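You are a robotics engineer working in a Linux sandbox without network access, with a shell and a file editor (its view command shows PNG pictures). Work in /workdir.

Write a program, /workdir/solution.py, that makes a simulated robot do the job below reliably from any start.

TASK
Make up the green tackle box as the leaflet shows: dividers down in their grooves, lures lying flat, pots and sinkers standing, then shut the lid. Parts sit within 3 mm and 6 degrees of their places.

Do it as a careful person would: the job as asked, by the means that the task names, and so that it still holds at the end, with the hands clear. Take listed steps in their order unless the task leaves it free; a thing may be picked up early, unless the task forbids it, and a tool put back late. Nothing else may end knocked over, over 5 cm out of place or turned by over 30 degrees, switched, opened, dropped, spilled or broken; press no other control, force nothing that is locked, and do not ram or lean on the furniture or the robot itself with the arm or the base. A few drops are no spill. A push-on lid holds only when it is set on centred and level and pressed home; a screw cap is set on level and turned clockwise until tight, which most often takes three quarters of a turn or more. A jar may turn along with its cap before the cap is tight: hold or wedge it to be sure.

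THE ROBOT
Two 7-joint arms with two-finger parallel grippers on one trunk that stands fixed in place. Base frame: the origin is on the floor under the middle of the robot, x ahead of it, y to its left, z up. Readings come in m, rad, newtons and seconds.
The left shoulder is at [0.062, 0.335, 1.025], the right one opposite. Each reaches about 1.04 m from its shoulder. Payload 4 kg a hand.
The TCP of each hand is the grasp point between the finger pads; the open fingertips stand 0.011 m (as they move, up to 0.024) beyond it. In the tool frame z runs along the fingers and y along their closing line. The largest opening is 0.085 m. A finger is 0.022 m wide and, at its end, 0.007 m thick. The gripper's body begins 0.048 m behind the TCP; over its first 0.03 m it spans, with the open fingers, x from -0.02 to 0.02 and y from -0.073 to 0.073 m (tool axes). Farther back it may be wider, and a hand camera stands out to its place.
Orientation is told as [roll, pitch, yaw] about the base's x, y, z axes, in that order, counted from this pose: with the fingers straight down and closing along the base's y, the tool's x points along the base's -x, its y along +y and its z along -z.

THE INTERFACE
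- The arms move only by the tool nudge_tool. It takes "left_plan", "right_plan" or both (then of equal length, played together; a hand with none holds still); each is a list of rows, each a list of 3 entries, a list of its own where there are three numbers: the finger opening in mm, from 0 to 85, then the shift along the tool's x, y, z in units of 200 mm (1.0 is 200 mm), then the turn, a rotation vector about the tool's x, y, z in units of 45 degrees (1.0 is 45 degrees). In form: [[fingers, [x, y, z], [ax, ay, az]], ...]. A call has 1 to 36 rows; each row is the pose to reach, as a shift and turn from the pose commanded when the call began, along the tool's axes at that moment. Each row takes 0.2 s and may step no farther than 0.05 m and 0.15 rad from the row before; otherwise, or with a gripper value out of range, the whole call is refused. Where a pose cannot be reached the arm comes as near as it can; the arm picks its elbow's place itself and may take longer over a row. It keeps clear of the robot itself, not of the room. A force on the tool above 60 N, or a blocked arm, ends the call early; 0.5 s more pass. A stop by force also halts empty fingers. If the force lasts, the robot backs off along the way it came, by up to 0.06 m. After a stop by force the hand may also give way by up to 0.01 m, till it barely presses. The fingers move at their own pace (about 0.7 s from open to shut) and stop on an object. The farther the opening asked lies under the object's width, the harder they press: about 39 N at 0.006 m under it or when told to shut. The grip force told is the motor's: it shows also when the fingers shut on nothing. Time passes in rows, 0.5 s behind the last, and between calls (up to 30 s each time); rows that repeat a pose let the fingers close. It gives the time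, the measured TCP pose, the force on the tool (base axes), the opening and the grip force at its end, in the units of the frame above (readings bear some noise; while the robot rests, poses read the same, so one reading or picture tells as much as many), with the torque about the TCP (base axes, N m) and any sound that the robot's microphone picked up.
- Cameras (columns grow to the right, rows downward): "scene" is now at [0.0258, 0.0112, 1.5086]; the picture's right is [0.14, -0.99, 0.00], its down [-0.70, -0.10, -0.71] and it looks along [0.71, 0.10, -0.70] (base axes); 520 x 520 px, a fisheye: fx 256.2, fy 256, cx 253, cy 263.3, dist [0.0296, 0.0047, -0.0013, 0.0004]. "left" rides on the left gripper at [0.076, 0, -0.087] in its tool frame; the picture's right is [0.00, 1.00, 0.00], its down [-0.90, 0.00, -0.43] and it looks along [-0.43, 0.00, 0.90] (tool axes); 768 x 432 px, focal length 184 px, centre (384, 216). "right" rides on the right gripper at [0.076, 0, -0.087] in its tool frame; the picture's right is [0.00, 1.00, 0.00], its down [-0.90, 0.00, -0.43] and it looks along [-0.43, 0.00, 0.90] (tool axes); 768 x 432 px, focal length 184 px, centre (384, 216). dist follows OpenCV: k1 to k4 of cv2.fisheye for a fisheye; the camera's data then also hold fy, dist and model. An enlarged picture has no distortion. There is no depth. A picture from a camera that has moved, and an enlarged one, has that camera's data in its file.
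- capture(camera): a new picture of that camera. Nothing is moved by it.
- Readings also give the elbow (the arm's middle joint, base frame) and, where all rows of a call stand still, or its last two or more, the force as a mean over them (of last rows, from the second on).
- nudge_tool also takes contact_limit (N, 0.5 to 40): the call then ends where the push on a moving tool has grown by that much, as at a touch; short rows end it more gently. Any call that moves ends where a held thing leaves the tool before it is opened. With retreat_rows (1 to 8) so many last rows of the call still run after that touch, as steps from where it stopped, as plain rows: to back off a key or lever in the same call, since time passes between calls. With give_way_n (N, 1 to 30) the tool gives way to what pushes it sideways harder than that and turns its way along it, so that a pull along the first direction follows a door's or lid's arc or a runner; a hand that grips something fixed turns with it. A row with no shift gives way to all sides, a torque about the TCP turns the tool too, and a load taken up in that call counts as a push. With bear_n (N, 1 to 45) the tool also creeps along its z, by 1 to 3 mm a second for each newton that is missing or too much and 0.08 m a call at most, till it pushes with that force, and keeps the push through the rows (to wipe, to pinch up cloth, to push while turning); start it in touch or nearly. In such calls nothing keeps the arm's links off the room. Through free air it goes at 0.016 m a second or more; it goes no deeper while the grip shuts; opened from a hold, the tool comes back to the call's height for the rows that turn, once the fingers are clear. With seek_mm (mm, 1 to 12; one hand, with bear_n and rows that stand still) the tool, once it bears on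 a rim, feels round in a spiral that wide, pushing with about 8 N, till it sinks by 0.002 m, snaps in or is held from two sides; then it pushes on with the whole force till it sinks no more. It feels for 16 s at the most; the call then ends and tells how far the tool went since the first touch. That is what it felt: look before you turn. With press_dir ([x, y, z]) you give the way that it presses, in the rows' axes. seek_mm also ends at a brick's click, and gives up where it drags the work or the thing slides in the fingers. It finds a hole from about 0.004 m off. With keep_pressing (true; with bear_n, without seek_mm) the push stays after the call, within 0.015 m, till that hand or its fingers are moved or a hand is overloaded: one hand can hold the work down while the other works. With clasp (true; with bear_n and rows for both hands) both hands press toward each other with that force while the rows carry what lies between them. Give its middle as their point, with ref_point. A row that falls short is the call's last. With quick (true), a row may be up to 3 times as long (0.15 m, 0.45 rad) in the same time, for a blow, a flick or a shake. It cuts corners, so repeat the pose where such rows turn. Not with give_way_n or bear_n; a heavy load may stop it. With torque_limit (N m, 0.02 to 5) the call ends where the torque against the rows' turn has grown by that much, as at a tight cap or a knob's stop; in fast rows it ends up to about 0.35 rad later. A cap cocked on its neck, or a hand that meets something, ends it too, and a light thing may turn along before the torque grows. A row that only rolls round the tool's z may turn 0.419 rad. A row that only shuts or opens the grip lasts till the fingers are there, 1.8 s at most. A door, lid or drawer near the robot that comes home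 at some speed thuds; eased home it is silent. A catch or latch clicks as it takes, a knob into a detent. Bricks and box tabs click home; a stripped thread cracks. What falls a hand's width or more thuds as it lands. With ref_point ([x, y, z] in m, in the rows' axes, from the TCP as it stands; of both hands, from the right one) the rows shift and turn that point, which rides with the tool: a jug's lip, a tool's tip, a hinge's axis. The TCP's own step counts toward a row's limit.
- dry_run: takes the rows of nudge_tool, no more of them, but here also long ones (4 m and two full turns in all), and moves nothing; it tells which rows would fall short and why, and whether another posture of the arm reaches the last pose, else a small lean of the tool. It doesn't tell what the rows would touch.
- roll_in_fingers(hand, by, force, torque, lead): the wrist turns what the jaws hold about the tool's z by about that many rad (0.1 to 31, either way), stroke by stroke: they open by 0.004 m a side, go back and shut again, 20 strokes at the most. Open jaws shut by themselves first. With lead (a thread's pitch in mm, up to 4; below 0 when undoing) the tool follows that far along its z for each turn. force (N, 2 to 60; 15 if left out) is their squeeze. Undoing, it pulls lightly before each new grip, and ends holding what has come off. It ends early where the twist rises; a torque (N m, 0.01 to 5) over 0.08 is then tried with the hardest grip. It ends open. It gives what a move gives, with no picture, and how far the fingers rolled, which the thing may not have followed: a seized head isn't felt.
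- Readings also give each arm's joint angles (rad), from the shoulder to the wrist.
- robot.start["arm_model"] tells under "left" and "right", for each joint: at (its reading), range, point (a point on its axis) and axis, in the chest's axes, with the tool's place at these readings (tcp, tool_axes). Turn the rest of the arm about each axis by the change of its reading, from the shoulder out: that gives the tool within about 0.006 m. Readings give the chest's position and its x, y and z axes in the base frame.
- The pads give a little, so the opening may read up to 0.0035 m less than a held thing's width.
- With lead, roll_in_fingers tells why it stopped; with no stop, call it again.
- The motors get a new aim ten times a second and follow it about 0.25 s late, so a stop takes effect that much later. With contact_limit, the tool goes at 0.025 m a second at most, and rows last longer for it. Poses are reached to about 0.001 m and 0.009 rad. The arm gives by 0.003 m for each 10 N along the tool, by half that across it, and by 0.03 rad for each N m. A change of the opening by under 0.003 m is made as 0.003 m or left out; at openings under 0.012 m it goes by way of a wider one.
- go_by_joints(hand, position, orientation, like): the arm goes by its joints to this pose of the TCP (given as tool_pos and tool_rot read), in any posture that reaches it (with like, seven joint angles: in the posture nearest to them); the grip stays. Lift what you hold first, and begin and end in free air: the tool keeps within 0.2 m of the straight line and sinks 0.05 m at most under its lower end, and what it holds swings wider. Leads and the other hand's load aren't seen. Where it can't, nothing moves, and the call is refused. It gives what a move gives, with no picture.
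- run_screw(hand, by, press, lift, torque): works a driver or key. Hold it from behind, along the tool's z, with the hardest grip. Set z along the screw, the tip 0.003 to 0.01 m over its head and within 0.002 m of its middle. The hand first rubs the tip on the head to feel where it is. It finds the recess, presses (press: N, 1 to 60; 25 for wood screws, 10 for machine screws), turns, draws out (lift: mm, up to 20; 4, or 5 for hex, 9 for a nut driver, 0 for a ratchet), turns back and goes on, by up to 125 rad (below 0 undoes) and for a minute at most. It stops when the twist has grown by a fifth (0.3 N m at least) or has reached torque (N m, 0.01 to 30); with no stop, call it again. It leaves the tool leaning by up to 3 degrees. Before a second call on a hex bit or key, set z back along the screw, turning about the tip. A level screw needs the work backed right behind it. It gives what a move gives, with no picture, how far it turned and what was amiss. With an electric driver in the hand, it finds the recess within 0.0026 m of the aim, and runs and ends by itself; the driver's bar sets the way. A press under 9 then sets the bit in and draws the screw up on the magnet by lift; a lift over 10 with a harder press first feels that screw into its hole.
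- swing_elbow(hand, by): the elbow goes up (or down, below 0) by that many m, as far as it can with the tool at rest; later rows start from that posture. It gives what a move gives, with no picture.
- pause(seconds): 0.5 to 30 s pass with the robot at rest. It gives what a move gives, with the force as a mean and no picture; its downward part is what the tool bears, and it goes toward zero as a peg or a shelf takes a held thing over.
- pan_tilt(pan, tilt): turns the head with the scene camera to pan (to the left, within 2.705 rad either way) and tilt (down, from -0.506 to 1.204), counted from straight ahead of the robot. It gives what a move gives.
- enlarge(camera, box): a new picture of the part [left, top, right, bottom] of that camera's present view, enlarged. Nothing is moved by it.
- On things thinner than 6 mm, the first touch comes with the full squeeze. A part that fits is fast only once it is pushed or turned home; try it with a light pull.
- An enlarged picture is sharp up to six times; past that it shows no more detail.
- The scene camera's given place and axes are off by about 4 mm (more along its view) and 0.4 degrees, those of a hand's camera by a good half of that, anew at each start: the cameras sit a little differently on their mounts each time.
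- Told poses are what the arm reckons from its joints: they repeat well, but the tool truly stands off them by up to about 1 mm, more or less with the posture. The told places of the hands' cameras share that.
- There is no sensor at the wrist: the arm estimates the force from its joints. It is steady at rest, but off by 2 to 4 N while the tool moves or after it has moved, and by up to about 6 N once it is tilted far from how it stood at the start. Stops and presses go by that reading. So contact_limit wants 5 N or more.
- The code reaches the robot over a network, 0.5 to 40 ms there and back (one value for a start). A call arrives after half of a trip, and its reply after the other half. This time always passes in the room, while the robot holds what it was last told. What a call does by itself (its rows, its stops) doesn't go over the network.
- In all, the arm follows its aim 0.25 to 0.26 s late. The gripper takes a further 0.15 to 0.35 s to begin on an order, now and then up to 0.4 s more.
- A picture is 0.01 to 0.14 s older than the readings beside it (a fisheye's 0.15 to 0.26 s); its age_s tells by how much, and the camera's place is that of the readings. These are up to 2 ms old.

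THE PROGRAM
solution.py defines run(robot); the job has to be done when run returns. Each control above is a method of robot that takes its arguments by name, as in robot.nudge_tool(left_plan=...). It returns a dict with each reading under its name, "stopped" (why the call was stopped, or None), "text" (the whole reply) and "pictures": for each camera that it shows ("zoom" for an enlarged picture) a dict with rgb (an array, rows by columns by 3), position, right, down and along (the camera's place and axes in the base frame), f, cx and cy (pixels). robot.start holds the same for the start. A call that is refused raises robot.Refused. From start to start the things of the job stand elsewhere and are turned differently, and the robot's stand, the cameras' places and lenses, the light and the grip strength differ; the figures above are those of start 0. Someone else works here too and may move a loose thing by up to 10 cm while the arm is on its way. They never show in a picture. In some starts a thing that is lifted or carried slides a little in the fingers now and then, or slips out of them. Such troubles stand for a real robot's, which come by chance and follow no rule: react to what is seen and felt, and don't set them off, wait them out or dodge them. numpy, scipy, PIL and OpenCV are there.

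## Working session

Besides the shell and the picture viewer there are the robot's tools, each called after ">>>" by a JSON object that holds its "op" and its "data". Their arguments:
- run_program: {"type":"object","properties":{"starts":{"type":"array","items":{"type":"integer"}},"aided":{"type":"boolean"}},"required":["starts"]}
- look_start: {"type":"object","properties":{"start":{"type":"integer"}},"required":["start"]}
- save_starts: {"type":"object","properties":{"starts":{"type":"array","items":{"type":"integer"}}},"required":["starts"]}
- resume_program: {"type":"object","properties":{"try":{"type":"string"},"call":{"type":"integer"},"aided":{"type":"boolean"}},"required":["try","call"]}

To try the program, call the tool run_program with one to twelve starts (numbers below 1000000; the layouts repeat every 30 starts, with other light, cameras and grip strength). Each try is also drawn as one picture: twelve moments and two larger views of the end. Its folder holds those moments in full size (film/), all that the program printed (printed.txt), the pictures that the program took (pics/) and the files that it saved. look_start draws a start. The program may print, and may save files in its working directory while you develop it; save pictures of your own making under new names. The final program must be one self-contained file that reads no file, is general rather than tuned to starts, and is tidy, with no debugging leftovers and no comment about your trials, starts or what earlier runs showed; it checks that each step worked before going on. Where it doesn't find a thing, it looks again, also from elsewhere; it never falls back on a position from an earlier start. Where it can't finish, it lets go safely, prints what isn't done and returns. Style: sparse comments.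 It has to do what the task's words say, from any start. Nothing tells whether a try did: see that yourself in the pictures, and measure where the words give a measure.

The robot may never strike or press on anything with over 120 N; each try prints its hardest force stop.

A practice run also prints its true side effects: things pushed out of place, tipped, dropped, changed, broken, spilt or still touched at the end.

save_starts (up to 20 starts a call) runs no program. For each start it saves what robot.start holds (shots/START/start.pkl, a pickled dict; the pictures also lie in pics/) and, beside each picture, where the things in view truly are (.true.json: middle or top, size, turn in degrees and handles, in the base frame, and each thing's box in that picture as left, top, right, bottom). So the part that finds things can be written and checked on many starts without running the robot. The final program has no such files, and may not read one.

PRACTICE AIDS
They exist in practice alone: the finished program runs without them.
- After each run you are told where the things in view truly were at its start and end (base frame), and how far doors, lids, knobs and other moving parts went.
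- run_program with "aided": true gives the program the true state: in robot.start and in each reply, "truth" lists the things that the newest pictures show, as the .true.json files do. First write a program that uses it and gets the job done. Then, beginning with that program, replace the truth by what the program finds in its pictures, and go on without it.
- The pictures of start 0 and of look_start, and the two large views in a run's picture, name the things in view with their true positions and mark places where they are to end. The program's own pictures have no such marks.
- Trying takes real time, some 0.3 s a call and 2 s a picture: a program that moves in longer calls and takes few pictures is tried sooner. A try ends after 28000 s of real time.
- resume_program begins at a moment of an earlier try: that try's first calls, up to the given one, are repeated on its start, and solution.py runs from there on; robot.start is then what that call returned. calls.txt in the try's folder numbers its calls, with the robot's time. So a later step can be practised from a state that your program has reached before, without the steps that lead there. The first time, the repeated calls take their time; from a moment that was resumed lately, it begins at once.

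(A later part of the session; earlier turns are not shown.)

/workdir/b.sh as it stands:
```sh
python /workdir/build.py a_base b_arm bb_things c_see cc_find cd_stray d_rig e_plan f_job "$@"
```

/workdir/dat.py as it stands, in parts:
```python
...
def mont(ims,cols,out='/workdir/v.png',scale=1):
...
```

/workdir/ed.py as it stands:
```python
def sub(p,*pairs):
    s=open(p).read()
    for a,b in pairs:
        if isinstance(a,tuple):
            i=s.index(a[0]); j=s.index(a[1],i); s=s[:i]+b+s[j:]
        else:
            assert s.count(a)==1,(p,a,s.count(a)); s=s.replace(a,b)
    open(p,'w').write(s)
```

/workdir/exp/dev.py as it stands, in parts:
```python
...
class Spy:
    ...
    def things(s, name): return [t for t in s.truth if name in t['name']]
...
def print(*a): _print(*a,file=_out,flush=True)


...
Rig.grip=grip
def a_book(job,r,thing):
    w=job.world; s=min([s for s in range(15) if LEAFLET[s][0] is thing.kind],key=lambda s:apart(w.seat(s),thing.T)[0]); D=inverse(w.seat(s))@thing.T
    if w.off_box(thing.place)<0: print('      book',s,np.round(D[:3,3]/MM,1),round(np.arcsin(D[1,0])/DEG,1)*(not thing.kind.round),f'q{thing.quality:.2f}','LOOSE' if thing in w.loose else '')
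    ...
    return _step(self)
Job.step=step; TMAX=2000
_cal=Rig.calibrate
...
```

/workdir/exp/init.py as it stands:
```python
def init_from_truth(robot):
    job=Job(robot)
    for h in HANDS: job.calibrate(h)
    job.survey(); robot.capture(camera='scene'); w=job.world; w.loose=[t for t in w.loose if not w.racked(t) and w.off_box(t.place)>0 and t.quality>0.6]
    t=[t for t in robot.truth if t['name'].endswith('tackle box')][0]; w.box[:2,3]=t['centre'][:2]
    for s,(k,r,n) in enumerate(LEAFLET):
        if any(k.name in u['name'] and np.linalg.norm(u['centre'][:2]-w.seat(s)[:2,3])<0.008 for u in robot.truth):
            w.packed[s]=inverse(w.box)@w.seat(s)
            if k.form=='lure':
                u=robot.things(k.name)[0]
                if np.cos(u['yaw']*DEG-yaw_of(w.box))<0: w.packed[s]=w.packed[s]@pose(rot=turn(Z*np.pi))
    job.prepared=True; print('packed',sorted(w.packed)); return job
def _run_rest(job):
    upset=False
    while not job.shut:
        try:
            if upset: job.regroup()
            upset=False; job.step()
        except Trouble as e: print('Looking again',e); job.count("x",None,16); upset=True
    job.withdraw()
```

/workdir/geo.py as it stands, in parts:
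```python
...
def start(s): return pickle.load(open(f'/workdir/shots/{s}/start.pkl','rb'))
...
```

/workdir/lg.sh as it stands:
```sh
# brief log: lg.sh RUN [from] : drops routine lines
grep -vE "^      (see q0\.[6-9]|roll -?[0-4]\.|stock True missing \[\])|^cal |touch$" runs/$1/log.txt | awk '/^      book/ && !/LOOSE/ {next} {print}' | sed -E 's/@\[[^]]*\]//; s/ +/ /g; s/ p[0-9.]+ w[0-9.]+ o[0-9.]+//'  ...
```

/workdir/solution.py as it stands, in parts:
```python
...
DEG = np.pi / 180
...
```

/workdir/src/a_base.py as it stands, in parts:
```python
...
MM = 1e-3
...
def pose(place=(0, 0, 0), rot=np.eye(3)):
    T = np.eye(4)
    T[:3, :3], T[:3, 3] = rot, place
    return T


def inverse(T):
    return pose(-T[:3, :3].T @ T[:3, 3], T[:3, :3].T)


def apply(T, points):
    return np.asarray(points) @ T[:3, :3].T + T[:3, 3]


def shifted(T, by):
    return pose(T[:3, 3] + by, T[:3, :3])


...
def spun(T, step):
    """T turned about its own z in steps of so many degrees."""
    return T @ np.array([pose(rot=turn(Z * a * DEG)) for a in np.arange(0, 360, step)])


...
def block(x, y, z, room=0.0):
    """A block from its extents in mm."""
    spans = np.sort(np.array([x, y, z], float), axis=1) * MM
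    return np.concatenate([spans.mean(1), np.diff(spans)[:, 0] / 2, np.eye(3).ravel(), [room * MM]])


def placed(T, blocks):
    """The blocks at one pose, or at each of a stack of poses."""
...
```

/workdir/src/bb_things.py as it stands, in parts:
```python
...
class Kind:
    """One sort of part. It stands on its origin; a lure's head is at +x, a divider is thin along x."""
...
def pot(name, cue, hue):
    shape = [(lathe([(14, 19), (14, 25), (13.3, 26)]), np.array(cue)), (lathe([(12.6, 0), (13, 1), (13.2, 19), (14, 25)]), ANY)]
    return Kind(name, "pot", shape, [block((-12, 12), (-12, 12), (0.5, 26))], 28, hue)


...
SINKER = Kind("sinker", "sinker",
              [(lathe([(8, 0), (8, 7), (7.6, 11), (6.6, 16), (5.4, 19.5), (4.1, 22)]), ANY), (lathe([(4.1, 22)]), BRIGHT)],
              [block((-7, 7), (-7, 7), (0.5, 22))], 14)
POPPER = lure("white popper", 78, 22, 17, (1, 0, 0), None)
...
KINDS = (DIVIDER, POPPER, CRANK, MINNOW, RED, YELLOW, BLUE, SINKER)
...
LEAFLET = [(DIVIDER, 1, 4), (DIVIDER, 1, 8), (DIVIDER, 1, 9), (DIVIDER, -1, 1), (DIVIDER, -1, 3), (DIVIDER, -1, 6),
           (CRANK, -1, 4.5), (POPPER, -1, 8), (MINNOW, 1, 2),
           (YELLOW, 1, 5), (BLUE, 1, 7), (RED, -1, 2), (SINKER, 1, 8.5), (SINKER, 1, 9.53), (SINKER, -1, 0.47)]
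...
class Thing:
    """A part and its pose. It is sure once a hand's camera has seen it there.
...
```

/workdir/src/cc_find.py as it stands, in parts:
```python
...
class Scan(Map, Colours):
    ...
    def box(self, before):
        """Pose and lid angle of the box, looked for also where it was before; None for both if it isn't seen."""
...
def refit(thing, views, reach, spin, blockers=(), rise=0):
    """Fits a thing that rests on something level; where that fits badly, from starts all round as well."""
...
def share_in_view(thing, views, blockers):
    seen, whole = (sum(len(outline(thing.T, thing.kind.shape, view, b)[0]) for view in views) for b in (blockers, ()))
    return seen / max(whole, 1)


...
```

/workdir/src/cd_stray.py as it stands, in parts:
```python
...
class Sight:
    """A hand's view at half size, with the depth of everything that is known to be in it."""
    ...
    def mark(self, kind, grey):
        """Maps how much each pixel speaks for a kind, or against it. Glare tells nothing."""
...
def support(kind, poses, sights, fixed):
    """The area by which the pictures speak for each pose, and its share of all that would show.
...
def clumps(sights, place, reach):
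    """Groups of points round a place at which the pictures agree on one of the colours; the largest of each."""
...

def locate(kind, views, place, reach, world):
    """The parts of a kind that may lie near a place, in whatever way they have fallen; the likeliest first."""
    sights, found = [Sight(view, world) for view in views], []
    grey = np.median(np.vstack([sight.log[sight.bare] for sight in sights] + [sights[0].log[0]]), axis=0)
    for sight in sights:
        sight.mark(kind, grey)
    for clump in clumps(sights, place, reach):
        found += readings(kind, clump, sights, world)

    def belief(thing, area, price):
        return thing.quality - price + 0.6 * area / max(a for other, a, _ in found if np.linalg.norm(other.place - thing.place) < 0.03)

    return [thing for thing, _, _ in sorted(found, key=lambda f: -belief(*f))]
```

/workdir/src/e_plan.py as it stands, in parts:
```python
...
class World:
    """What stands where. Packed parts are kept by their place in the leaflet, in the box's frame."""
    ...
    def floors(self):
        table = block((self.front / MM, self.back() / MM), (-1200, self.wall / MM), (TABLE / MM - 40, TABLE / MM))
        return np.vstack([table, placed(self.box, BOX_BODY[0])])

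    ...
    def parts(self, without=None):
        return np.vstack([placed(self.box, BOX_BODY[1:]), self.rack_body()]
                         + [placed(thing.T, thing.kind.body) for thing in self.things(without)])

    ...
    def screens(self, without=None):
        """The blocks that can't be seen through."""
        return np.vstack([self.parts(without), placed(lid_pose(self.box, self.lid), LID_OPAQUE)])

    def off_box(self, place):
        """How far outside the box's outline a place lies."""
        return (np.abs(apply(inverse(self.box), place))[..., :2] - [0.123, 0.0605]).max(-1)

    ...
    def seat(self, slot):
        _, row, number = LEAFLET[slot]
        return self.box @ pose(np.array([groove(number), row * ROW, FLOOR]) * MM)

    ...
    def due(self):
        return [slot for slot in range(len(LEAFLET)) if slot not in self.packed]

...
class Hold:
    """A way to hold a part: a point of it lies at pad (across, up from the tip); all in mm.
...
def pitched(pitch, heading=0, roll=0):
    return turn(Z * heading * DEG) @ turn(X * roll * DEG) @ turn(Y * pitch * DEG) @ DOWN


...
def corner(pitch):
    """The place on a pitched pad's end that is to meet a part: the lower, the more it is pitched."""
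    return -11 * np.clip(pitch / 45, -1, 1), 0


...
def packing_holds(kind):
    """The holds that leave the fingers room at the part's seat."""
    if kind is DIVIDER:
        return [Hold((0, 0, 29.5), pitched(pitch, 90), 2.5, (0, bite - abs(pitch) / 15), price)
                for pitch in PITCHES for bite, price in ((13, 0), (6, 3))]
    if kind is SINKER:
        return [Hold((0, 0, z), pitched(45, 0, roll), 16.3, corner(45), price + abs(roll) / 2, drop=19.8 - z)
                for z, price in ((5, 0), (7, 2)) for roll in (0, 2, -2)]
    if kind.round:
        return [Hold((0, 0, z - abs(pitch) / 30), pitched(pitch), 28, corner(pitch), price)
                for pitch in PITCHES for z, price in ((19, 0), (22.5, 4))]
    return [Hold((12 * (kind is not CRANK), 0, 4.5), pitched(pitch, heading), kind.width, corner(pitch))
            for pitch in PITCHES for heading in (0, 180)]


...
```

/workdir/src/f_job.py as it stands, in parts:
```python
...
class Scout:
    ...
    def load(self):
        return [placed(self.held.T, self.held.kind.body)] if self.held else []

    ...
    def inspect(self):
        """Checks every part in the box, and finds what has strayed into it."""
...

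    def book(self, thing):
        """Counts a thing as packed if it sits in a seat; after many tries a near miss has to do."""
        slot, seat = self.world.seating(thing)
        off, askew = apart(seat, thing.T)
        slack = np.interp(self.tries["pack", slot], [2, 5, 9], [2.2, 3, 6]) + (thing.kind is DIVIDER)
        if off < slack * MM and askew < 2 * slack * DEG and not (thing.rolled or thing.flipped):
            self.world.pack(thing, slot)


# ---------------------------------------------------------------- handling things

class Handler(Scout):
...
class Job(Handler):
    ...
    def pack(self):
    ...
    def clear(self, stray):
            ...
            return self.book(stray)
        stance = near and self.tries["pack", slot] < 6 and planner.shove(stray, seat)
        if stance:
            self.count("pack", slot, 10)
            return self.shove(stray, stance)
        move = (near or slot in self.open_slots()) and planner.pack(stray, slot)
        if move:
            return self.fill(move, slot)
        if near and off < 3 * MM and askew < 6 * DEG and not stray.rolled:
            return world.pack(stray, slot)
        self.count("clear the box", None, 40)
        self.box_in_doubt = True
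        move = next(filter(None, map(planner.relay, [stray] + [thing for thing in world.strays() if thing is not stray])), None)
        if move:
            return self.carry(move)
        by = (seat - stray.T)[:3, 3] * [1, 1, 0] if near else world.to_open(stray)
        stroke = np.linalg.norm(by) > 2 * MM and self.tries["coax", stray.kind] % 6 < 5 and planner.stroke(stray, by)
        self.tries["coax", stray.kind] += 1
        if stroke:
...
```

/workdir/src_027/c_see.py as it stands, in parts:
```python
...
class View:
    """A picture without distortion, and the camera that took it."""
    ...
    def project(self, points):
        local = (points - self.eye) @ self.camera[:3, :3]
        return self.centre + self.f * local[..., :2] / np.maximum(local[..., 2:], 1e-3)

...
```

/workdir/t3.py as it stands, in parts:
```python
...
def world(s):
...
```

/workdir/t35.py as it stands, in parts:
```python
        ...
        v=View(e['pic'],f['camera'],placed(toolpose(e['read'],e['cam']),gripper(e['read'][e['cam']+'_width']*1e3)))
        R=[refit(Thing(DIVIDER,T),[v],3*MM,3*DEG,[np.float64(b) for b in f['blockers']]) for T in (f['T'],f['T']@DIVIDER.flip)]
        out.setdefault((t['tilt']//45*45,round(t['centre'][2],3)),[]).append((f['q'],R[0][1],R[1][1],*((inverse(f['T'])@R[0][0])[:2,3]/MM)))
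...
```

```bash
cd /workdir
cat t0.py | head -50; cat t21.py | head -40; cat t33.py | head -30; sed -n '/^def refit/,/^def /p' src/cc_find.py; sed -n '/^def block/,/^def clearance/p' src/a_base.py
```

```text
import sys,glob,os,time
for p in sorted(glob.glob('/workdir/src/[a-z]*.py')): exec(compile(open(p).read(),p,'exec'))
from dat import *
import geo
def draw(view,items,blockers=(),im=None,k=1):
    im=cv2.resize(view.rgb,None,fx=k,fy=k,interpolation=cv2.INTER_CUBIC) if im is None else im
    for T,shape in items:
        P,N,_=outline(T,shape,view,blockers)
        for u in (view.project(P)+0.5)*k-0.5: cv2.circle(im,(int(u[0]*16),int(u[1]*16)),14,(255,0,255),-1,cv2.LINE_AA,4)
    return im
def crop(view,im,P,k=1,pad=20):
    u=view.project(np.array(P).reshape(-1,3))*k; a=np.maximum(u.min(0)-pad,0).astype(int); b=(u.max(0)+pad).astype(int)
    return im[a[1]:b[1],a[0]:b[0]]
def tbox(truth):
    t=[t for t in truth if 'tackle' in t['name']][0]; return flat_pose(*t['centre'][:2],t['yaw']*DEG)
def diff(T,T0):
    D=inverse(T0)@T; return np.r_[D[:3,3]/MM,Rotation.from_matrix(D[:3,:3]).as_rotvec()/DEG].round(2)
np.set_printoptions(suppress=True,linewidth=200)
def toolpose(read,h): return pose(read[h+'_tool_pos'],Rotation.from_euler('xyz',read[h+'_tool_rot']).as_matrix()@DOWN)
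def rectify(view,T,us,vs,k=10,step=2):
    # plane z=0 of T, mm grid
    U=np.arange(us[0],us[1],1/k); V=np.arange(vs[0],vs[1],1/k)
    P=apply(T,grid(V,U,[0])[:,[1,0,2]]*MM).reshape(len(V),len(U),3)
    im=cv2.remap(view.rgb,view.project(P).astype(np.float32),None,cv2.INTER_CUBIC)
    im=(255*(im/255.)**0.6).astype(np.uint8)
    for u in range(int(np.ceil(us[0]/step))*step,us[1],step):
        for v in range(int(np.ceil(vs[0]/step))*step,vs[1],step):
            cv2.circle(im,(int((u-us[0])*k),int((v-vs[0])*k)),1 if (u%10 or v%10) else 3,(255,0,0),-1)
    for u in range(int(np.ceil(us[0]/10))*10,us[1],10): cv2.putText(im,str(u),(int((u-us[0])*k),12),0,0.45,(0,0,255),1)
    for v in range(int(np.ceil(vs[0]/10))*10,vs[1],10): cv2.putText(im,str(v),(0,int((v-vs[0])*k)),0,0.45,(0,0,255),1)
    return im
from t0 import *
def drops():
    for r,k,P,d,un in pickle.load(open('drops.pkl','rb')):
        w=World()
        for key in 'front wall box lid rack cards packed'.split(): setattr(w,key,d[key])
        w.loose=[Thing([k for k in KINDS if k.name==n][0],T,sure=s) for n,T,s in d['loose']]
        yield r,[x for x in KINDS if x.name==k][0],[View(*p) for p in P],w,un
if __name__=='__main__':
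  S={k.name:[] for k in KINDS}; seen=set()
  for r,kind,V,w,un in drops():
    for v in V:
        s=Sight(v,w); g=s.chroma*np.cos((s.hue-150)*DEG)
        if r not in seen:
            m=ndimage.binary_erosion(s.in_box&~s.covered,iterations=2); t=ndimage.binary_erosion(s.on_table&~s.covered,iterations=3)
            if v is V[1]: print(r,'box g',np.percentile(g[m],[5,15,50,95]).round(2),'hue',np.percentile(s.hue[m],[10,50,90]).round(),'chroma',np.percentile(s.chroma[m],[50,95,99]).round(2),'table chroma',np.percentile(s.chroma[t],[50,90]).round(2))
        for t in un:
            if kind.name in t['name'] and not kind.form=='pot':
                (i,j),ok=s.cells(np.array([t['centre']])+Z*0.003)
                if ok[0]: S[kind.name].append([s.hue[i,j][0],s.chroma[i,j][0],s.light[i,j][0],g[i,j][0],s.local[i,j][0]])
    seen.add(r)
  for k,a in S.items():
    if a: print(k,len(a),'hue chroma light g local'); print(np.percentile(a,[5,25,50,75,95],axis=0).T.round(2))
from t0 import *
class FakeRig:
    def __init__(s):
        st=pickle.load(open('shots/0/start.pkl','rb')); s.chains={h:Chain(st,h) for h in HANDS}; s.q={h:PARKED.copy() for h in HANDS}
    def joints(s,h): return s.q[h]
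    def width(s,h): return 20
def surveyed(run):
    L=[e for e in load(run) if 'pic' in e and e['cam']=='scene'][1:7]
    S=Scout.__new__(Scout); S.world=World(); S.doubts=[]; S.take_stock(Scan([View(e['pic']) for e in L])); return S.world
if __name__=='__main__':
    w=surveyed('027_start24'); rig=FakeRig(); P=Planner(rig,w)
    print(w.front,w.wall,w.box[:2,3],yaw_of(w.box)/DEG,[(c[:2,3].round(2),round(yaw_of(c)/DEG)) for c in w.cards])
    for s in range(3): w.packed[s]=inverse(w.box)@w.seat(s)
    th=min(w.loose,key=lambda t:np.linalg.norm(t.place-[0.399,0.258,0.761]))
    for s in (3,4,5):
        m=P.pack(th,s); print(s,w.seat(s)[:2,3],m and (m.price,m.pick.hand,m.pick.q.round(2),m.put.q.round(2)))
    m=P.pack(th,3); ch=rig.chains['right']
    for q in (PARKED,m.pick.q):
        T,l=ch.links(q); b=np.concatenate([l,placed(T,gripper(20))],1); print(T[0,:3,3].round(2),clearance(b,w.blocks()),clearance(b,P.other_arm('right'),0.2))
    print(rig.chains['left'].links(PARKED)[0][0,:3,3])
    for s in np.linspace(0,1,11):
        T,l=ch.links(PARKED+s*(m.pick.q-PARKED)); b=np.concatenate([l,placed(T,gripper(20))],1); print(T[0,:3,3].round(2),clearance(b,w.blocks()),clearance(b,P.other_arm('right'),0.2))
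def refit(thing, views, reach, spin, blockers=(), rise=0):
    """Fits a thing that rests on something level; where that fits badly, from starts all round as well."""
    kind, T = thing.kind, thing.T
    across = unit(T[:3, 1] * [1, 1, 0] + 1e-6 * Y)
    sights = [(view, kind.shape) for view in views]

    def attempt(T, along):
        moves = shifts(along, np.cross(across, Z)) + shifts(min(reach, 0.01), across) + (shifts(rise, Z) if rise else [])
        return fit(T, sights, moves + ([] if kind.round and thing.upright else turns(spin, Z)), blockers)

    found = [attempt(T, min(reach, 0.01))]
    if reach > 0.015 and found[0][1] < 0.72:
        found += [attempt(shifted(T, way * distance), 7 * MM) for distance, step in ((0.5 * reach, 60), (0.9 * reach, 36))
                  for way in spun(pose(), step)[:, :3, 0]]
    T, quality = max(found, key=lambda f: f[1])
    if kind.form == "lure" and reach > 0.015 and quality < 0.72:
        found += [attempt(start, 0.028) for start in spun(T, 180)]
    return max(found, key=lambda f: f[1])


def share_in_view(thing, views, blockers):
def block(x, y, z, room=0.0):
    """A block from its extents in mm."""
    spans = np.sort(np.array([x, y, z], float), axis=1) * MM
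    return np.concatenate([spans.mean(1), np.diff(spans)[:, 0] / 2, np.eye(3).ravel(), [room * MM]])


def placed(T, blocks):
    """The blocks at one pose, or at each of a stack of poses."""
    blocks = np.asarray(blocks).reshape(-1, 16)
    R, t = T[..., None, :3, :3], T[..., None, :3, 3]
    out = np.broadcast_to(blocks, T.shape[:-2] + blocks.shape).copy()
    out[..., :3] = (R @ blocks[:, :3, None])[..., 0] + t
    out[..., 6:15] = (R @ blocks[:, 6:15].reshape(-1, 3, 3)).reshape(out.shape[:-1] + (9,))
    return out


def ends(b):
    """The corners of a block, its room included."""
    return b[:3] + (grid(*[(-1, 1)] * 3) * (b[3:6] + b[15])) @ b[6:15].reshape(3, 3).T


def rods(a, b, radius):
    along = unit(b - a)
    side = unit(np.cross(along, Y + 1e-3 * X))
    axes = np.stack([side, np.cross(along, side), along], -1).reshape(a.shape[:-1] + (9,))
    half = np.linalg.norm(b - a, axis=-1, keepdims=True) / 2 * Z
    return np.concatenate([(a + b) / 2, half, axes, np.full(a.shape[:-1] + (1,), radius)], -1)


def offsets(points, blocks):
    """How far each point lies outside each block, along each of that block's axes."""
    R = blocks[:, 6:15].reshape(-1, 3, 3)
    local = (points @ R.transpose(1, 0, 2).reshape(3, -1)).reshape(points.shape[:-1] + (len(R), 3))
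    return np.abs(local - np.einsum("ni,nij->nj", blocks[:, :3], R)) - blocks[:, 3:6]


def outside(points, blocks):
    x, y, z = np.moveaxis(offsets(points, blocks), -1, 0)
    return np.maximum(np.maximum(x, y), z)


def clearance(moving, fixed, enough=0.03):
```

```bash
cd /workdir; cat > t51.py <<'EOF'
from t33 import *
def rounds(run):
    """(n, views, place, world, truth) for each look_round"""
    L=pickle.load(open(f'runs/{run}/log.pkl','rb')); pics=[]
    for e in L:
        if 'pic' in e: pics.append(e)
        if 'round' in e and e['round']:
            d=e['world']; w=World()
            for k in 'front wall box lid rack cards packed'.split(): setattr(w,k,d[k])
            w.loose=[Thing([k for k in KINDS if k.name==n][0],T,sure=s) for n,T,s in d['loose']]
            V=[View(dict(p['pic'],rgb=cv2.imdecode(p['pic']['rgb'],1)),*c) for p,c in zip(pics[-4:],e['round'])]
            yield pics[-1]['n'],V,e['place'],w,e['truth']
EOF
cat > a.py <<'EOF'
from t51 import *
ims=[]
for run in ('045_start129','042_start130'):
  for n,V,place,w,tr in rounds(run):
    if w.off_box(place)>0: continue
    w.loose=[t for t in w.loose if not(t.kind is SINKER and (w.off_box(t.place)<0.01 or not t.sure))]
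    for u in tr:
        c=np.array(u['centre'])
        if 'sinker' in u['name'] and w.off_box(c)<0 and not any(t.kind is SINKER and np.linalg.norm(t.place-c)<0.01 for t in w.things()):
            if 0.012<np.linalg.norm((place-c)[:2])<0.05: continue
            T=pose([*c[:2],w.seat(0)[2,3]]); T,q=refit(Thing(SINKER,T),V,3*MM,0,[w.screens()])
            S=[Sight(v,w) for v in V]; grey=np.median(np.vstack([s.log[s.bare] for s in S]+[S[0].log[0]]),axis=0)
            for s in S: s.mark(SINKER,grey)
            fixed=np.vstack([w.floors(),w.parts()])
            print(run,n,'close' if np.linalg.norm((place-c)[:2])<0.02 else 'far',apply(inverse(w.box),c).round(3),'q%.2f'%q,np.ravel(support(SINKER,T[None],S,fixed)).round(2),'clumps',[len(k) for k in clumps(S,c,0.024)],flush=True)
            if len(ims)<24 and n in (135,136,254,255,535,536,543,544): 
                for s in S:
                    u=s.view.project(apply(T,SINKER.middle)); h=int(s.view.f*0.18); M=np.float32([[100/h,0,100-u[0]*100/h],[0,100/h,100-u[1]*100/h]])
                    a=cv2.warpAffine(s.view.rgb,M,(200,200)); m=np.dstack([s.marks[0],s.marks[1],s.covered*2-1.]); m=cv2.warpAffine(cv2.resize(((m+1)*127).astype(np.uint8),None,fx=2,fy=2),M,(200,200))
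                    ims.append(np.hstack([(255*(a/255)**0.7).astype(np.uint8),m]))
mont(ims,4)
EOF
python a.py
```

```text
045_start129 33 far [0.084 0.028 0.017] q0.79 [0.97 0.01] clumps [58, 48, 30, 15, 15, 12]
045_start129 33 far [0.109 0.03  0.017] q0.77 [60.22  0.59] clumps [79, 11, 11]
045_start129 41 far [0.084 0.029 0.018] q0.62 [12.51  0.52] clumps [7, 4]
045_start129 41 far [-0.107 -0.027  0.018] q0.00 [0. 0.] clumps []
045_start129 41 far [0.109 0.031 0.018] q0.65 [16.09  0.49] clumps []
045_start129 50 far [-0.107 -0.027  0.018] q0.00 [0. 0.] clumps []
045_start129 59 close [0.084 0.029 0.018] q0.65 [25.72  0.26] clumps [18, 13, 7, 4]
045_start129 59 far [-0.107 -0.027  0.018] q0.00 [0. 0.] clumps []
045_start129 118 far [0.084 0.029 0.018] q0.88 [-13.34  -0.15] clumps [15, 5]
045_start129 118 far [-0.108 -0.027  0.018] q0.75 [28.79  0.28] clumps [8, 8]
045_start129 126 close [-0.108 -0.027  0.018] q0.72 [35.8   0.36] clumps [14, 10]
045_start129 135 close [-0.108 -0.027  0.018] q0.72 [30.98  0.31] clumps [11, 4]
045_start129 246 far [0.084 0.029 0.018] q0.89 [-21.96  -0.25] clumps [15, 5]
045_start129 246 far [-0.108 -0.027  0.018] q0.87 [25.37  0.36] clumps [8, 8]
045_start129 254 close [-0.108 -0.027  0.018] q0.77 [37.85  0.38] clumps [11]
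045_start129 405 far [0.084 0.03  0.018] q0.89 [-12.86  -0.16] clumps []
045_start129 405 far [-0.108 -0.027  0.018] q0.86 [39.6   0.49] clumps [15, 9]
042_start130 526 far [0.084 0.027 0.017] q0.87 [10.99  0.15] clumps [42, 26, 4, 5, 4]
042_start130 535 close [0.084 0.027 0.017] q0.58 [-4.99 -0.05] clumps [24]
042_start130 544 far [0.084 0.027 0.017] q0.87 [1.59 0.02] clumps [19, 4, 6]
042_start130 590 far [0.084 0.027 0.017] q0.80 [-19.53  -0.49] clumps []
042_start130 676 far [0.084 0.027 0.017] q0.87 [9.38 0.13] clumps [18, 10]
042_start130 736 close [0.084 0.027 0.017] q0.81 [10.21  0.11] clumps [10]
042_start130 744 far [0.084 0.027 0.017] q0.87 [3.52 0.05] clumps [23, 6]
042_start130 772 close [0.084 0.027 0.017] q0.58 [23.93  0.24] clumps [9, 4]
042_start130 800 far [0.084 0.027 0.017] q0.80 [-21.09  -0.53] clumps []
042_start130 910 far [0.084 0.027 0.017] q0.87 [12.39  0.16] clumps [45, 28]
042_start130 919 close [0.084 0.027 0.017] q0.58 [-5.01 -0.05] clumps [4, 17, 4]
042_start130 928 far [0.084 0.027 0.017] q0.87 [6.23 0.08] clumps [21, 4]
042_start130 957 close [0.084 0.027 0.017] q0.59 [23.18  0.24] clumps [9]
042_start130 966 close [0.084 0.027 0.017] q0.59 [18.9   0.19] clumps [9]
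042_start130 994 far [0.084 0.027 0.017] q0.79 [-19.91  -0.5 ] clumps []
```

View /workdir/v.png

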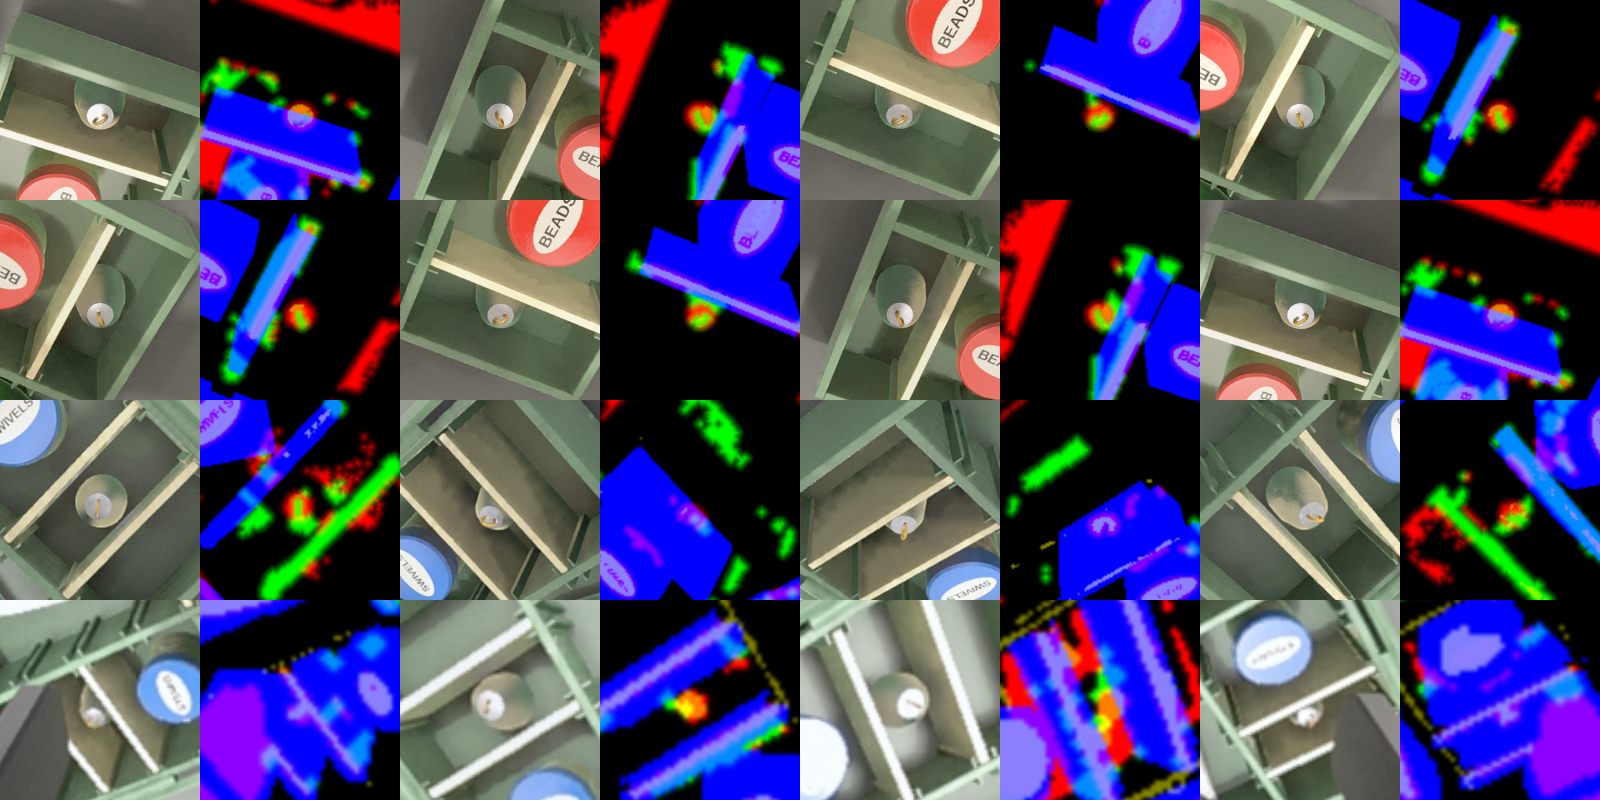

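```bash
cd /workdir; cat > a.py <<'EOF'
from t51 import *
import multiprocessing as mp
def work(run):
  out=[]
  try:
   for n,V,place,w,tr in rounds(run):
    if w.off_box(place)>0.05 or not tr: continue
    w.loose=[t for t in w.loose if t.kind is not SINKER]; w.packed={s:T for s,T in w.packed.items() if s<12}
    for s in (12,13,14):
        seat=w.seat(s)
        if np.linalg.norm((seat[:3,3]-place)[:2])>0.17: continue
        if share_in_view(Thing(SINKER,seat),V,[w.screens()])<0.15: continue
        there=[u for u in tr if 'sinker' in u['name'] and np.all(np.abs(apply(inverse(seat),np.array(u['centre'])))[:2]<[0.011,0.028])]
        t=time.time(); T,q=max((refit(Thing(SINKER,shifted(seat,y*MM*seat[:3,1])),V,4*MM,0,[w.screens()]) for y in range(-18,19,6)),key=lambda f:f[1])
        out.append((run,n,s,there[0]['tilt'] if there else None,round(q,2),(np.linalg.norm((T[:3,3]-there[0]['centre'])[:2])/MM).round(1) if there else 0,round(time.time()-t,1)))
  except Exception as e: print(run,repr(e))
  return out
runs=[r[5:] for r in sorted(glob.glob('runs/04[25]_*')+glob.glob('runs/03[089]_*')+glob.glob('runs/040_*')) if os.path.exists(r+'/log.pkl')]
with mp.Pool(os.cpu_count()) as p: R=sum(p.map(work,runs,1),[])
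pickle.dump(R,open('/tmp/R.pkl','wb'))
print('empty',sorted(r[4] for r in R if r[3] is None)[::-1][:25],sum(r[3] is None for r in R))
print('upright',sorted((r[4],r[5]) for r in R if r[3] is not None and r[3]<5)[:30],sum(r[3] is not None for r in R))
print('other',[r for r in R if r[3] is not None and r[3]>=5]); print(np.mean([r[6] for r in R]))
EOF
nproc; OMP_NUM_THREADS=1 OPENBLAS_NUM_THREADS=1 timeout 560 python a.py | sed 's/np.float64//g'
```

```text
2
empty [0.76, 0.49, 0.48, 0.47, 0.47, 0.47, 0.47, 0.46, 0.46, 0.46, 0.46, 0.46, 0.45, 0.45, 0.45, 0.45, 0.45, 0.45, 0.44, 0.44, 0.44, 0.44, 0.44, 0.43, 0.43] 127
upright [(0.4, (13.3)), (0.4, (25.2)), (0.41, (24.1)), (0.43, (26.0)), (0.44, (24.4)), (0.44, (25.0)), (0.46, (25.6)), (0.47, (29.7)), (0.49, (25.5)), (0.49, (28.4)), (0.5, (25.1)), (0.51, (26.3)), (0.51, (30.8)), (0.55, (29.8)), (0.57, (5.3)), (0.57, (29.2)), (0.58, (0.2)), (0.58, (0.5)), (0.58, (0.6)), (0.59, (0.1)), (0.6, (0.1)), (0.62, (0.3)), (0.64, (0.4)), (0.65, (0.2)), (0.66, (0.4)), (0.66, (0.5)), (0.66, (0.7)), (0.66, (0.8)), (0.66, (1.0)), (0.66, (1.1))] 186
other []
0.10734824281150158
```

```bash
cd /workdir; python - <<'EOF'
import pickle
R=pickle.load(open('/tmp/R.pkl','rb'))
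print([r[:5] for r in R if r[3] is None and r[4]>0.5]); print([(r[0][-3:],r[0][:3],r[1],r[2],float(r[4])) for r in R if r[3] is not None and r[5]>3])
EOF
grep -n "^def \|^class \|    def " src/cc_find.py; sed -n '/    def things/,/^def /p' src/cc_find.py
```

```text
[('042_start128', 429, 12, None, 0.76)]
[('121', '038', 456, 12, 0.5), ('121', '038', 456, 13, 0.41), ('121', '038', 456, 14, 0.55), ('121', '038', 530, 12, 0.51), ('121', '038', 530, 13, 0.4), ('121', '038', 530, 14, 0.57), ('121', '038', 644, 12, 0.49), ('121', '038', 644, 13, 0.4), ('121', '038', 644, 14, 0.57), ('122', '038', 549, 12, 0.44), ('122', '038', 576, 12, 0.47), ('122', '038', 608, 12, 0.43), ('122', '038', 636, 12, 0.44), ('122', '038', 661, 12, 0.49), ('122', '038', 686, 12, 0.51), ('122', '038', 713, 12, 0.46)]
5:def patches(mask, least, most):
17:def tidied(mask, close=0, opened=0):
26:class Colours:
29:    def __init__(self, colours, window=25):
36:    def coloured(self, low, high, least):
39:    def evidence(self, kind):
49:class Scan(Map, Colours):
52:    def __init__(self, views):
58:    def shadow(self, points, grow=0):
66:    def cover(self, blocks, grow):
70:    def lifted(self, index, height):
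75:    def best_view(self, place):
78:    def sights(self, T, shape):
81:    def table_edges(self):
91:    def cards(self):
115:    def box(self, before):
131:    def rack(self):
141:    def things(self, kind, count, doubts=()):
171:def refit(thing, views, reach, spin, blockers=(), rise=0):
177:    def attempt(T, along):
191:def share_in_view(thing, views, blockers):
196:def find_roll(lure, view):
209:def speckles(lure, view, screens):
221:def likeness(known, pattern):
226:def find_lid(box, views, angles):
    def things(self, kind, count, doubts=()):
        """The likeliest things of a kind; each is then covered, so that it isn't found twice."""
        marked = self.evidence(kind) & self.free
        least, most, opened = {"divider": (600, 2600, 9), "lure": (200, 2600, 5), "pot": (50, 1300, 2.5),
                               "sinker": (50, 900, 5)}[kind.form]
        found = []
        for middle, heading, cells in patches(tidied(marked, 5, opened), least, most) if count else ():
            poses = [] if kind is DIVIDER else [flat_pose(*self.lifted(middle, kind.height * 0.6), heading + a)
                                                 for a in ((0,) if kind.round else (0, np.pi))]
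            if kind.fallen is not None:
                poses += [flat_pose(*self.lifted(middle, kind.width / 2 * MM), heading + a * DEG) @ kind.fallen
                          for a in (range(0, 360, 90) if kind.round else (90,))]
            tried = []
            for T in poses:
                thing = Thing(kind, T)
                thing.T, thing.quality = refit(thing, [self.best_view(thing.place)], 12 * MM, 25 * DEG)
                inside = self.shadow(apply(thing.T, kind.shape[0][0]))
                overlap = (marked & inside).sum() / max((inside & self.free).sum(), 0.4 * inside.sum(), len(cells))
                thing.quality *= min(1, 0.35 + overlap) * (1 if thing.upright or not kind.round else 0.85)
                tried.append(thing)
            found.append(max(tried, key=lambda thing: thing.quality))
        kept = []
        for thing in sorted(found, key=lambda thing: -thing.quality):
            others = [other.place for other in kept] + [other.place for other in doubts if other.kind is kind]
            if len(kept) < count and thing.quality > 0.25 and all(np.linalg.norm(thing.place - p) > 0.02 for p in others):
                kept.append(thing)
                self.free &= ~self.shadow(apply(thing.T, kind.cloud), 5)
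        return kept


def refit(thing, views, reach, spin, blockers=(), rise=0):
```

```bash
cd /workdir; cat > /tmp/e.py <<'EOF'
from ed import sub
sub('src/bb_things.py',
("""    return Kind(name, "pot", shape, [block((-12, 12), (-12, 12), (0.5, 26))], 28, hue)""",
"""    body = [placed(T, block((-13.3, 13.3), (-7.4, 7.4), (0.5, 26)))[0] for T in spun(pose(), 120)]
    return Kind(name, "pot", shape, body, 28, hue)"""),
("""              [block((-7, 7), (-7, 7), (0.5, 22))], 14)""",
"""              [block((-r, r), (-r, r), (0.5, top)) for r, top in ((7, 17), (4.6, 22.5), (2.4, 27))], 14)"""),
)
sub('src/e_plan.py',
("""        return [Hold((0, 0, 29.5), pitched(pitch, 90), 2.5, (0, bite - abs(pitch) / 15), price)
                for pitch in PITCHES for bite, price in ((13, 0), (6, 3))]
""","""        beside_sinker = [Hold((0, y, z), pitched(pitch, 90), 2.5, corner(pitch), 4)
                         for y, z in ((11, 19.5), (15, 22)) for pitch in (45, -45)]
        return beside_sinker + [Hold((0, 0, 29.5), pitched(pitch, 90), 2.5, (0, bite - abs(pitch) / 15), price)
                                for pitch in PITCHES for bite, price in ((13, 0), (6, 3))]
"""),
)
sub('src/cd_stray.py',
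('''def locate(kind, views''','''def standing_sinkers(views, place, reach, world):
    """Sinkers that stand in their cells. There they mirror the walls, and only their outline tells."""
    screens = [world.screens()]
    for seat in (world.seat(slot) for slot in world.due() if LEAFLET[slot][0] is SINKER):
        starts = [Thing(SINKER, shifted(seat, y * MM * seat[:3, 1])) for y in range(-18, 19, 6)]
        fits = [refit(start, views, 4 * MM, 0, screens) for start in starts if np.linalg.norm(start.place - place) < reach]
        sinker = Thing(SINKER, *max(fits, key=lambda f: f[1], default=(seat, 0)), sure=True)
        if sinker.quality > 0.57 and share_in_view(sinker, views, screens) > 0.15 and all(
                np.linalg.norm(other.place - sinker.place) > 0.01 for other in world.things()):
            yield sinker


def locate(kind, views'''),
("""    sights, found = [Sight(view, world) for view in views], []
""","""    if standing := list(standing_sinkers(views, place, reach, world)) if kind is SINKER else []:
        return sorted(standing, key=lambda thing: -thing.quality)
    sights, found = [Sight(view, world) for view in views], []
"""),
)
EOF
python /tmp/e.py; sed -n '/^def share_in_view/,/^def /p' src/cc_find.py; sed -n '/^def spun/,/^def /p' src/a_base.py
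cat > exp/x.py <<'EOF'

def main(robot):
    global TMAX
    TMAX=robot.last['t']+900
    job=init_from_truth(robot); w=job.world; rig=job.rig; P=job.planner
    seat0=World.seat
    w.loose=[]; w.packed={s:w.packed.get(s,inverse(w.box)@w.seat(s)) for s in range(15)}
    job.inspect()
    def seat(self,s): return shifted(seat0(self,s),-3*MM*self.box[:3,1]*(s in (12,14)))
    World.seat=seat
    job.inspect()
    try: _run_rest(job)
    except Stuck as e: print('Stuck',e)
EOF
sh b.sh exp/dev.py exp/init.py exp/x.py
```

```text
def share_in_view(thing, views, blockers):
    seen, whole = (sum(len(outline(thing.T, thing.kind.shape, view, b)[0]) for view in views) for b in (blockers, ()))
    return seen / max(whole, 1)


def find_roll(lure, view):
def spun(T, step):
    """T turned about its own z in steps of so many degrees."""
    return T @ np.array([pose(rot=turn(Z * a * DEG)) for a in np.arange(0, 360, step)])


def yaw_of(T):
```

>>> {"op": "resume_program", "data": {"try": "042_start129", "call": 543, "aided": true}}

```text
start 129: the program ran to its end; ended at 1168 s after 295 calls; force stops 0; side effects: none; picture: runs/047_start129/film.png
truly, at the start (base frame, m): green tackle box middle [0.575, 0.03, 0.757], turned -90.0 degrees; box divider middle [0.408, 0.437, 0.761], turned -80.0 degrees; box divider middle [0.414, 0.403, 0.761], turned -80.0 degrees; box divider middle [0.42, 0.37, 0.761], turned -80.0 degrees; box divider middle [0.426, 0.336, 0.761], turned -80.0 degrees; box divider middle [0.432, 0.303, 0.761], turned -80.0 degrees; box divider middle [0.438, 0.269, 0.761], turned -80.0 degrees; green minnow lure middle [0.576, 0.495, 0.748], turned 66.0 degrees; white popper lure middle [0.541, 0.401, 0.748], turned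 142.0 degrees; orange crank lure middle [0.635, 0.229, 0.748], turned -82.0 degrees; yellow shot pot middle [0.462, 0.045, 0.753], turned 35.0 degrees; blue swivel pot middle [0.503, -0.162, 0.753], turned 29.0 degrees; red bead pot middle [0.474, -0.301, 0.753], turned -140.0 degrees; bell sinker middle [0.46, -0.022, 0.753], turned 89.0 degrees; bell sinker middle [0.575, -0.155, 0.753], turned 149.0 degrees; bell sinker middle [0.554, -0.334, 0.753], turned 72.0 degrees
truly, at the end (base frame, m): green tackle box middle [0.575, 0.029, 0.757], turned -90.0 degrees; box divider middle [0.546, 0.125, 0.759], turned -90.0 degrees; box divider middle [0.544, 0.006, 0.759], turned -90.0 degrees; box divider middle [0.545, 0.078, 0.759], turned -90.0 degrees; box divider middle [0.603, -0.067, 0.759], turned 90.0 degrees; box divider middle [0.604, -0.042, 0.759], turned 90.0 degrees; box divider middle [0.605, 0.053, 0.759], turned 90.0 degrees; green minnow lure middle [0.604, 0.102, 0.752], turned 87.0 degrees; white popper lure middle [0.545, -0.043, 0.752], turned 89.0 degrees; orange crank lure middle [0.544, 0.041, 0.752], turned 90.0 degrees; yellow shot pot middle [0.605, 0.028, 0.757], turned 5.0 degrees; blue swivel pot middle [0.605, -0.019, 0.757], turned 64.0 degrees; red bead pot middle [0.546, 0.102, 0.757], turned -93.0 degrees; bell sinker middle [0.603, -0.054, 0.757], turned 35.0 degrees; bell sinker middle [0.542, 0.139, 0.757], turned -133.0 degrees; bell sinker middle [0.605, -0.079, 0.757], turned 78.0 degrees
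truly, parts that move: tackle box lid turns from 0 (shut) to 125 (open) degrees: 125 at the start, 125 to 125 on the way, 125 at the end
```

```bash
cd /workdir; W=170 sh lg.sh 047_start129
```

```text
[13 687s] survey
 stock True missing ['white popper', 'green minnow', 'blue swivel pot'] lid 125 ora0.42 red0.32 yel0.44 sin0.38 sin0.37 sin0.36
packed [0, 3, 4, 6, 7, 8, 9, 10, 11, 14]
[23 691s] inspect
[33 716s] inspect
 book 12 [0.1 2.5 0. ] 0.0 q0.89 LOOSE
 book 14 [0.7 5. 0. ] 0.0 q0.87 LOOSE
[41 733s] clear sinker box[84. 29. 15.]
[41 733s] clear sinker box[-108. -28. 15.]
[41 733s] take divider box[-96. -30. 19.] left lean45
 pinch 0.0->2.3 18N [-2. -0. -1.]
[56 773s] put left lean45
[67 791s] inspect
 locate sinker [-108. -27. 15.] t0 q0.83 err [-0. -0. -3.] t0 0.3s
 book 12 [0.1 2.5 0. ] 0.0 q0.88 LOOSE
 book 14 [0.8 5.1 0. ] 0.0 q0.83 LOOSE
[76 816s] clear sinker box[84. 29. 15.]
[76 816s] clear sinker box[-108. -27. 15.]
[76 816s] shove sinker box[-108. -27. 15.] right p-0.7 w16.3 o23.3 lean0
 pinch 10.8->16.3 19N [1. 2. 1.]
[98 840s] take divider left lean45
 pinch 0.0->2.3 18N [ 0. -0. -0.]
[109 860s] put left lean45
[124 878s] check
[124 878s] inspect
 book 8 [ 0. -3.9 0. ] 0.0 q0.78 LOOSE
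 book 12 [0.1 2.4 0. ] 0.0 q0.88 LOOSE
[133 904s] clear sinker box[84. 29. 15.]
[133 904s] clear green minnow box[-72. 26. 12.]
[133 904s] flatten green minnow box[-72. 26. 12.]
 roll -28.0
 roll 28.0
 roll 13.9
 see q0.49 [-1.8 -1.2] t28
 roll -28.0
 roll -28.0
 roll -15.0
 roll -15.0
 roll -14.7
 roll 20.1
 roll -27.8
 roll -15.0
[203 968s] check
[203 968s] inspect
 book 12 [0.1 2.4 0. ] 0.0 q0.88 LOOSE
[212 990s] clear sinker box[84. 29. 15.]
[212 990s] check
[212 990s] inspect
 book 12 [0.1 2.5 0. ] 0.0 q0.88 LOOSE
[220 1008s] clear sinker box[84. 29. 15.]
[220 1008s] check
[220 1008s] inspect
 book 12 [0.2 2.5 0. ] 0.0 q0.88 LOOSE
[228 1025s] clear sinker box[84. 29. 15.]
[228 1025s] check
[228 1025s] inspect
 book 12 [0.1 2.5 0. ] 0.0 q0.88 LOOSE
[236 1043s] clear sinker box[84. 29. 15.]
[236 1043s] check
[236 1043s] inspect
 book 12 [0.2 2.5 0. ] 0.0 q0.88 LOOSE
[244 1061s] clear sinker box[84. 29. 15.]
[244 1061s] check
[244 1061s] inspect
 book 12 [0.1 2.5 0. ] 0.0 q0.88 LOOSE
[252 1078s] clear sinker box[84. 29. 15.]
[252 1078s] check
[252 1078s] inspect
 book 12 [0.1 2.5 0. ] 0.0 q0.89 LOOSE
[260 1096s] clear sinker box[84. 29. 15.]
[260 1096s] check
[260 1096s] inspect
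 book 12 [0.2 2.5 0. ] 0.0 q0.88 LOOSE
[268 1114s] clear sinker box[84. 29. 15.]
[268 1114s] check
[268 1114s] inspect
 book 12 [0.1 2.5 0. ] 0.0 q0.87 LOOSE
[276 1132s] clear sinker box[84. 29. 15.]
[276 1132s] check
[276 1132s] inspect
 book 12 [0.2 2.4 0. ] 0.0 q0.88 LOOSE
[284 1149s] clear sinker box[84. 29. 15.]
[284 1149s] check
[284 1149s] inspect
 book 12 [0.1 2.5 0. ] 0.0 q0.89 LOOSE
[292 1167s] clear sinker box[84. 29. 15.]
[292 1167s] check
Stuck too many tries to check
END divid 0,0,z19,t0 | divid -1,-1,z19,t0 | divid -1,-1,z19,t0 | divid -0,-1,z19,t0 | divid -1,-0,z19,t0 | divid -0,0,z19,t0 | minno -1,-1,z12,t3,y-3 | poppe 0,-0,z12,t3,
```

```bash
cd /workdir; cat > /tmp/e.py <<'EOF'
from ed import sub
sub('src/f_job.py',
("""        if near and off < 3 * MM and askew < 6 * DEG and not stray.rolled:
            return world.pack(stray, slot)
""","""        if near and self.tries["pack", slot] < 5 and self.book(stray, 5):
            self.tries["pack", slot] = 5
            return
"""),
("""    def book(self, thing):
        \"\"\"Counts a thing as packed if it sits in a seat; after many tries a near miss has to do.\"\"\"
""","""    def book(self, thing, tries=0):
        \"\"\"Counts a thing as packed if it sits in a seat; the more tries it has taken, the less is asked.\"\"\"
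"""),
("""np.interp(self.tries["pack", slot], [2, 5, 9], [2.2, 3, 6])""","""np.interp(max(tries, self.tries["pack", slot]), [2, 5, 9], [2.2, 3, 6])"""),
("""            self.world.pack(thing, slot)


""","""            self.world.pack(thing, slot)
        return thing not in self.world.loose


"""),
)
sub('exp/dev.py',("def a_book(job,r,thing):","def a_book(job,r,thing,*a):"),("TMAX=2000","TMAX=2400"))
EOF
python /tmp/e.py; sh b.sh exp/dev.py; python -c "import ast;ast.parse(open('solution.py').read())"
```

```text
(no output)
```

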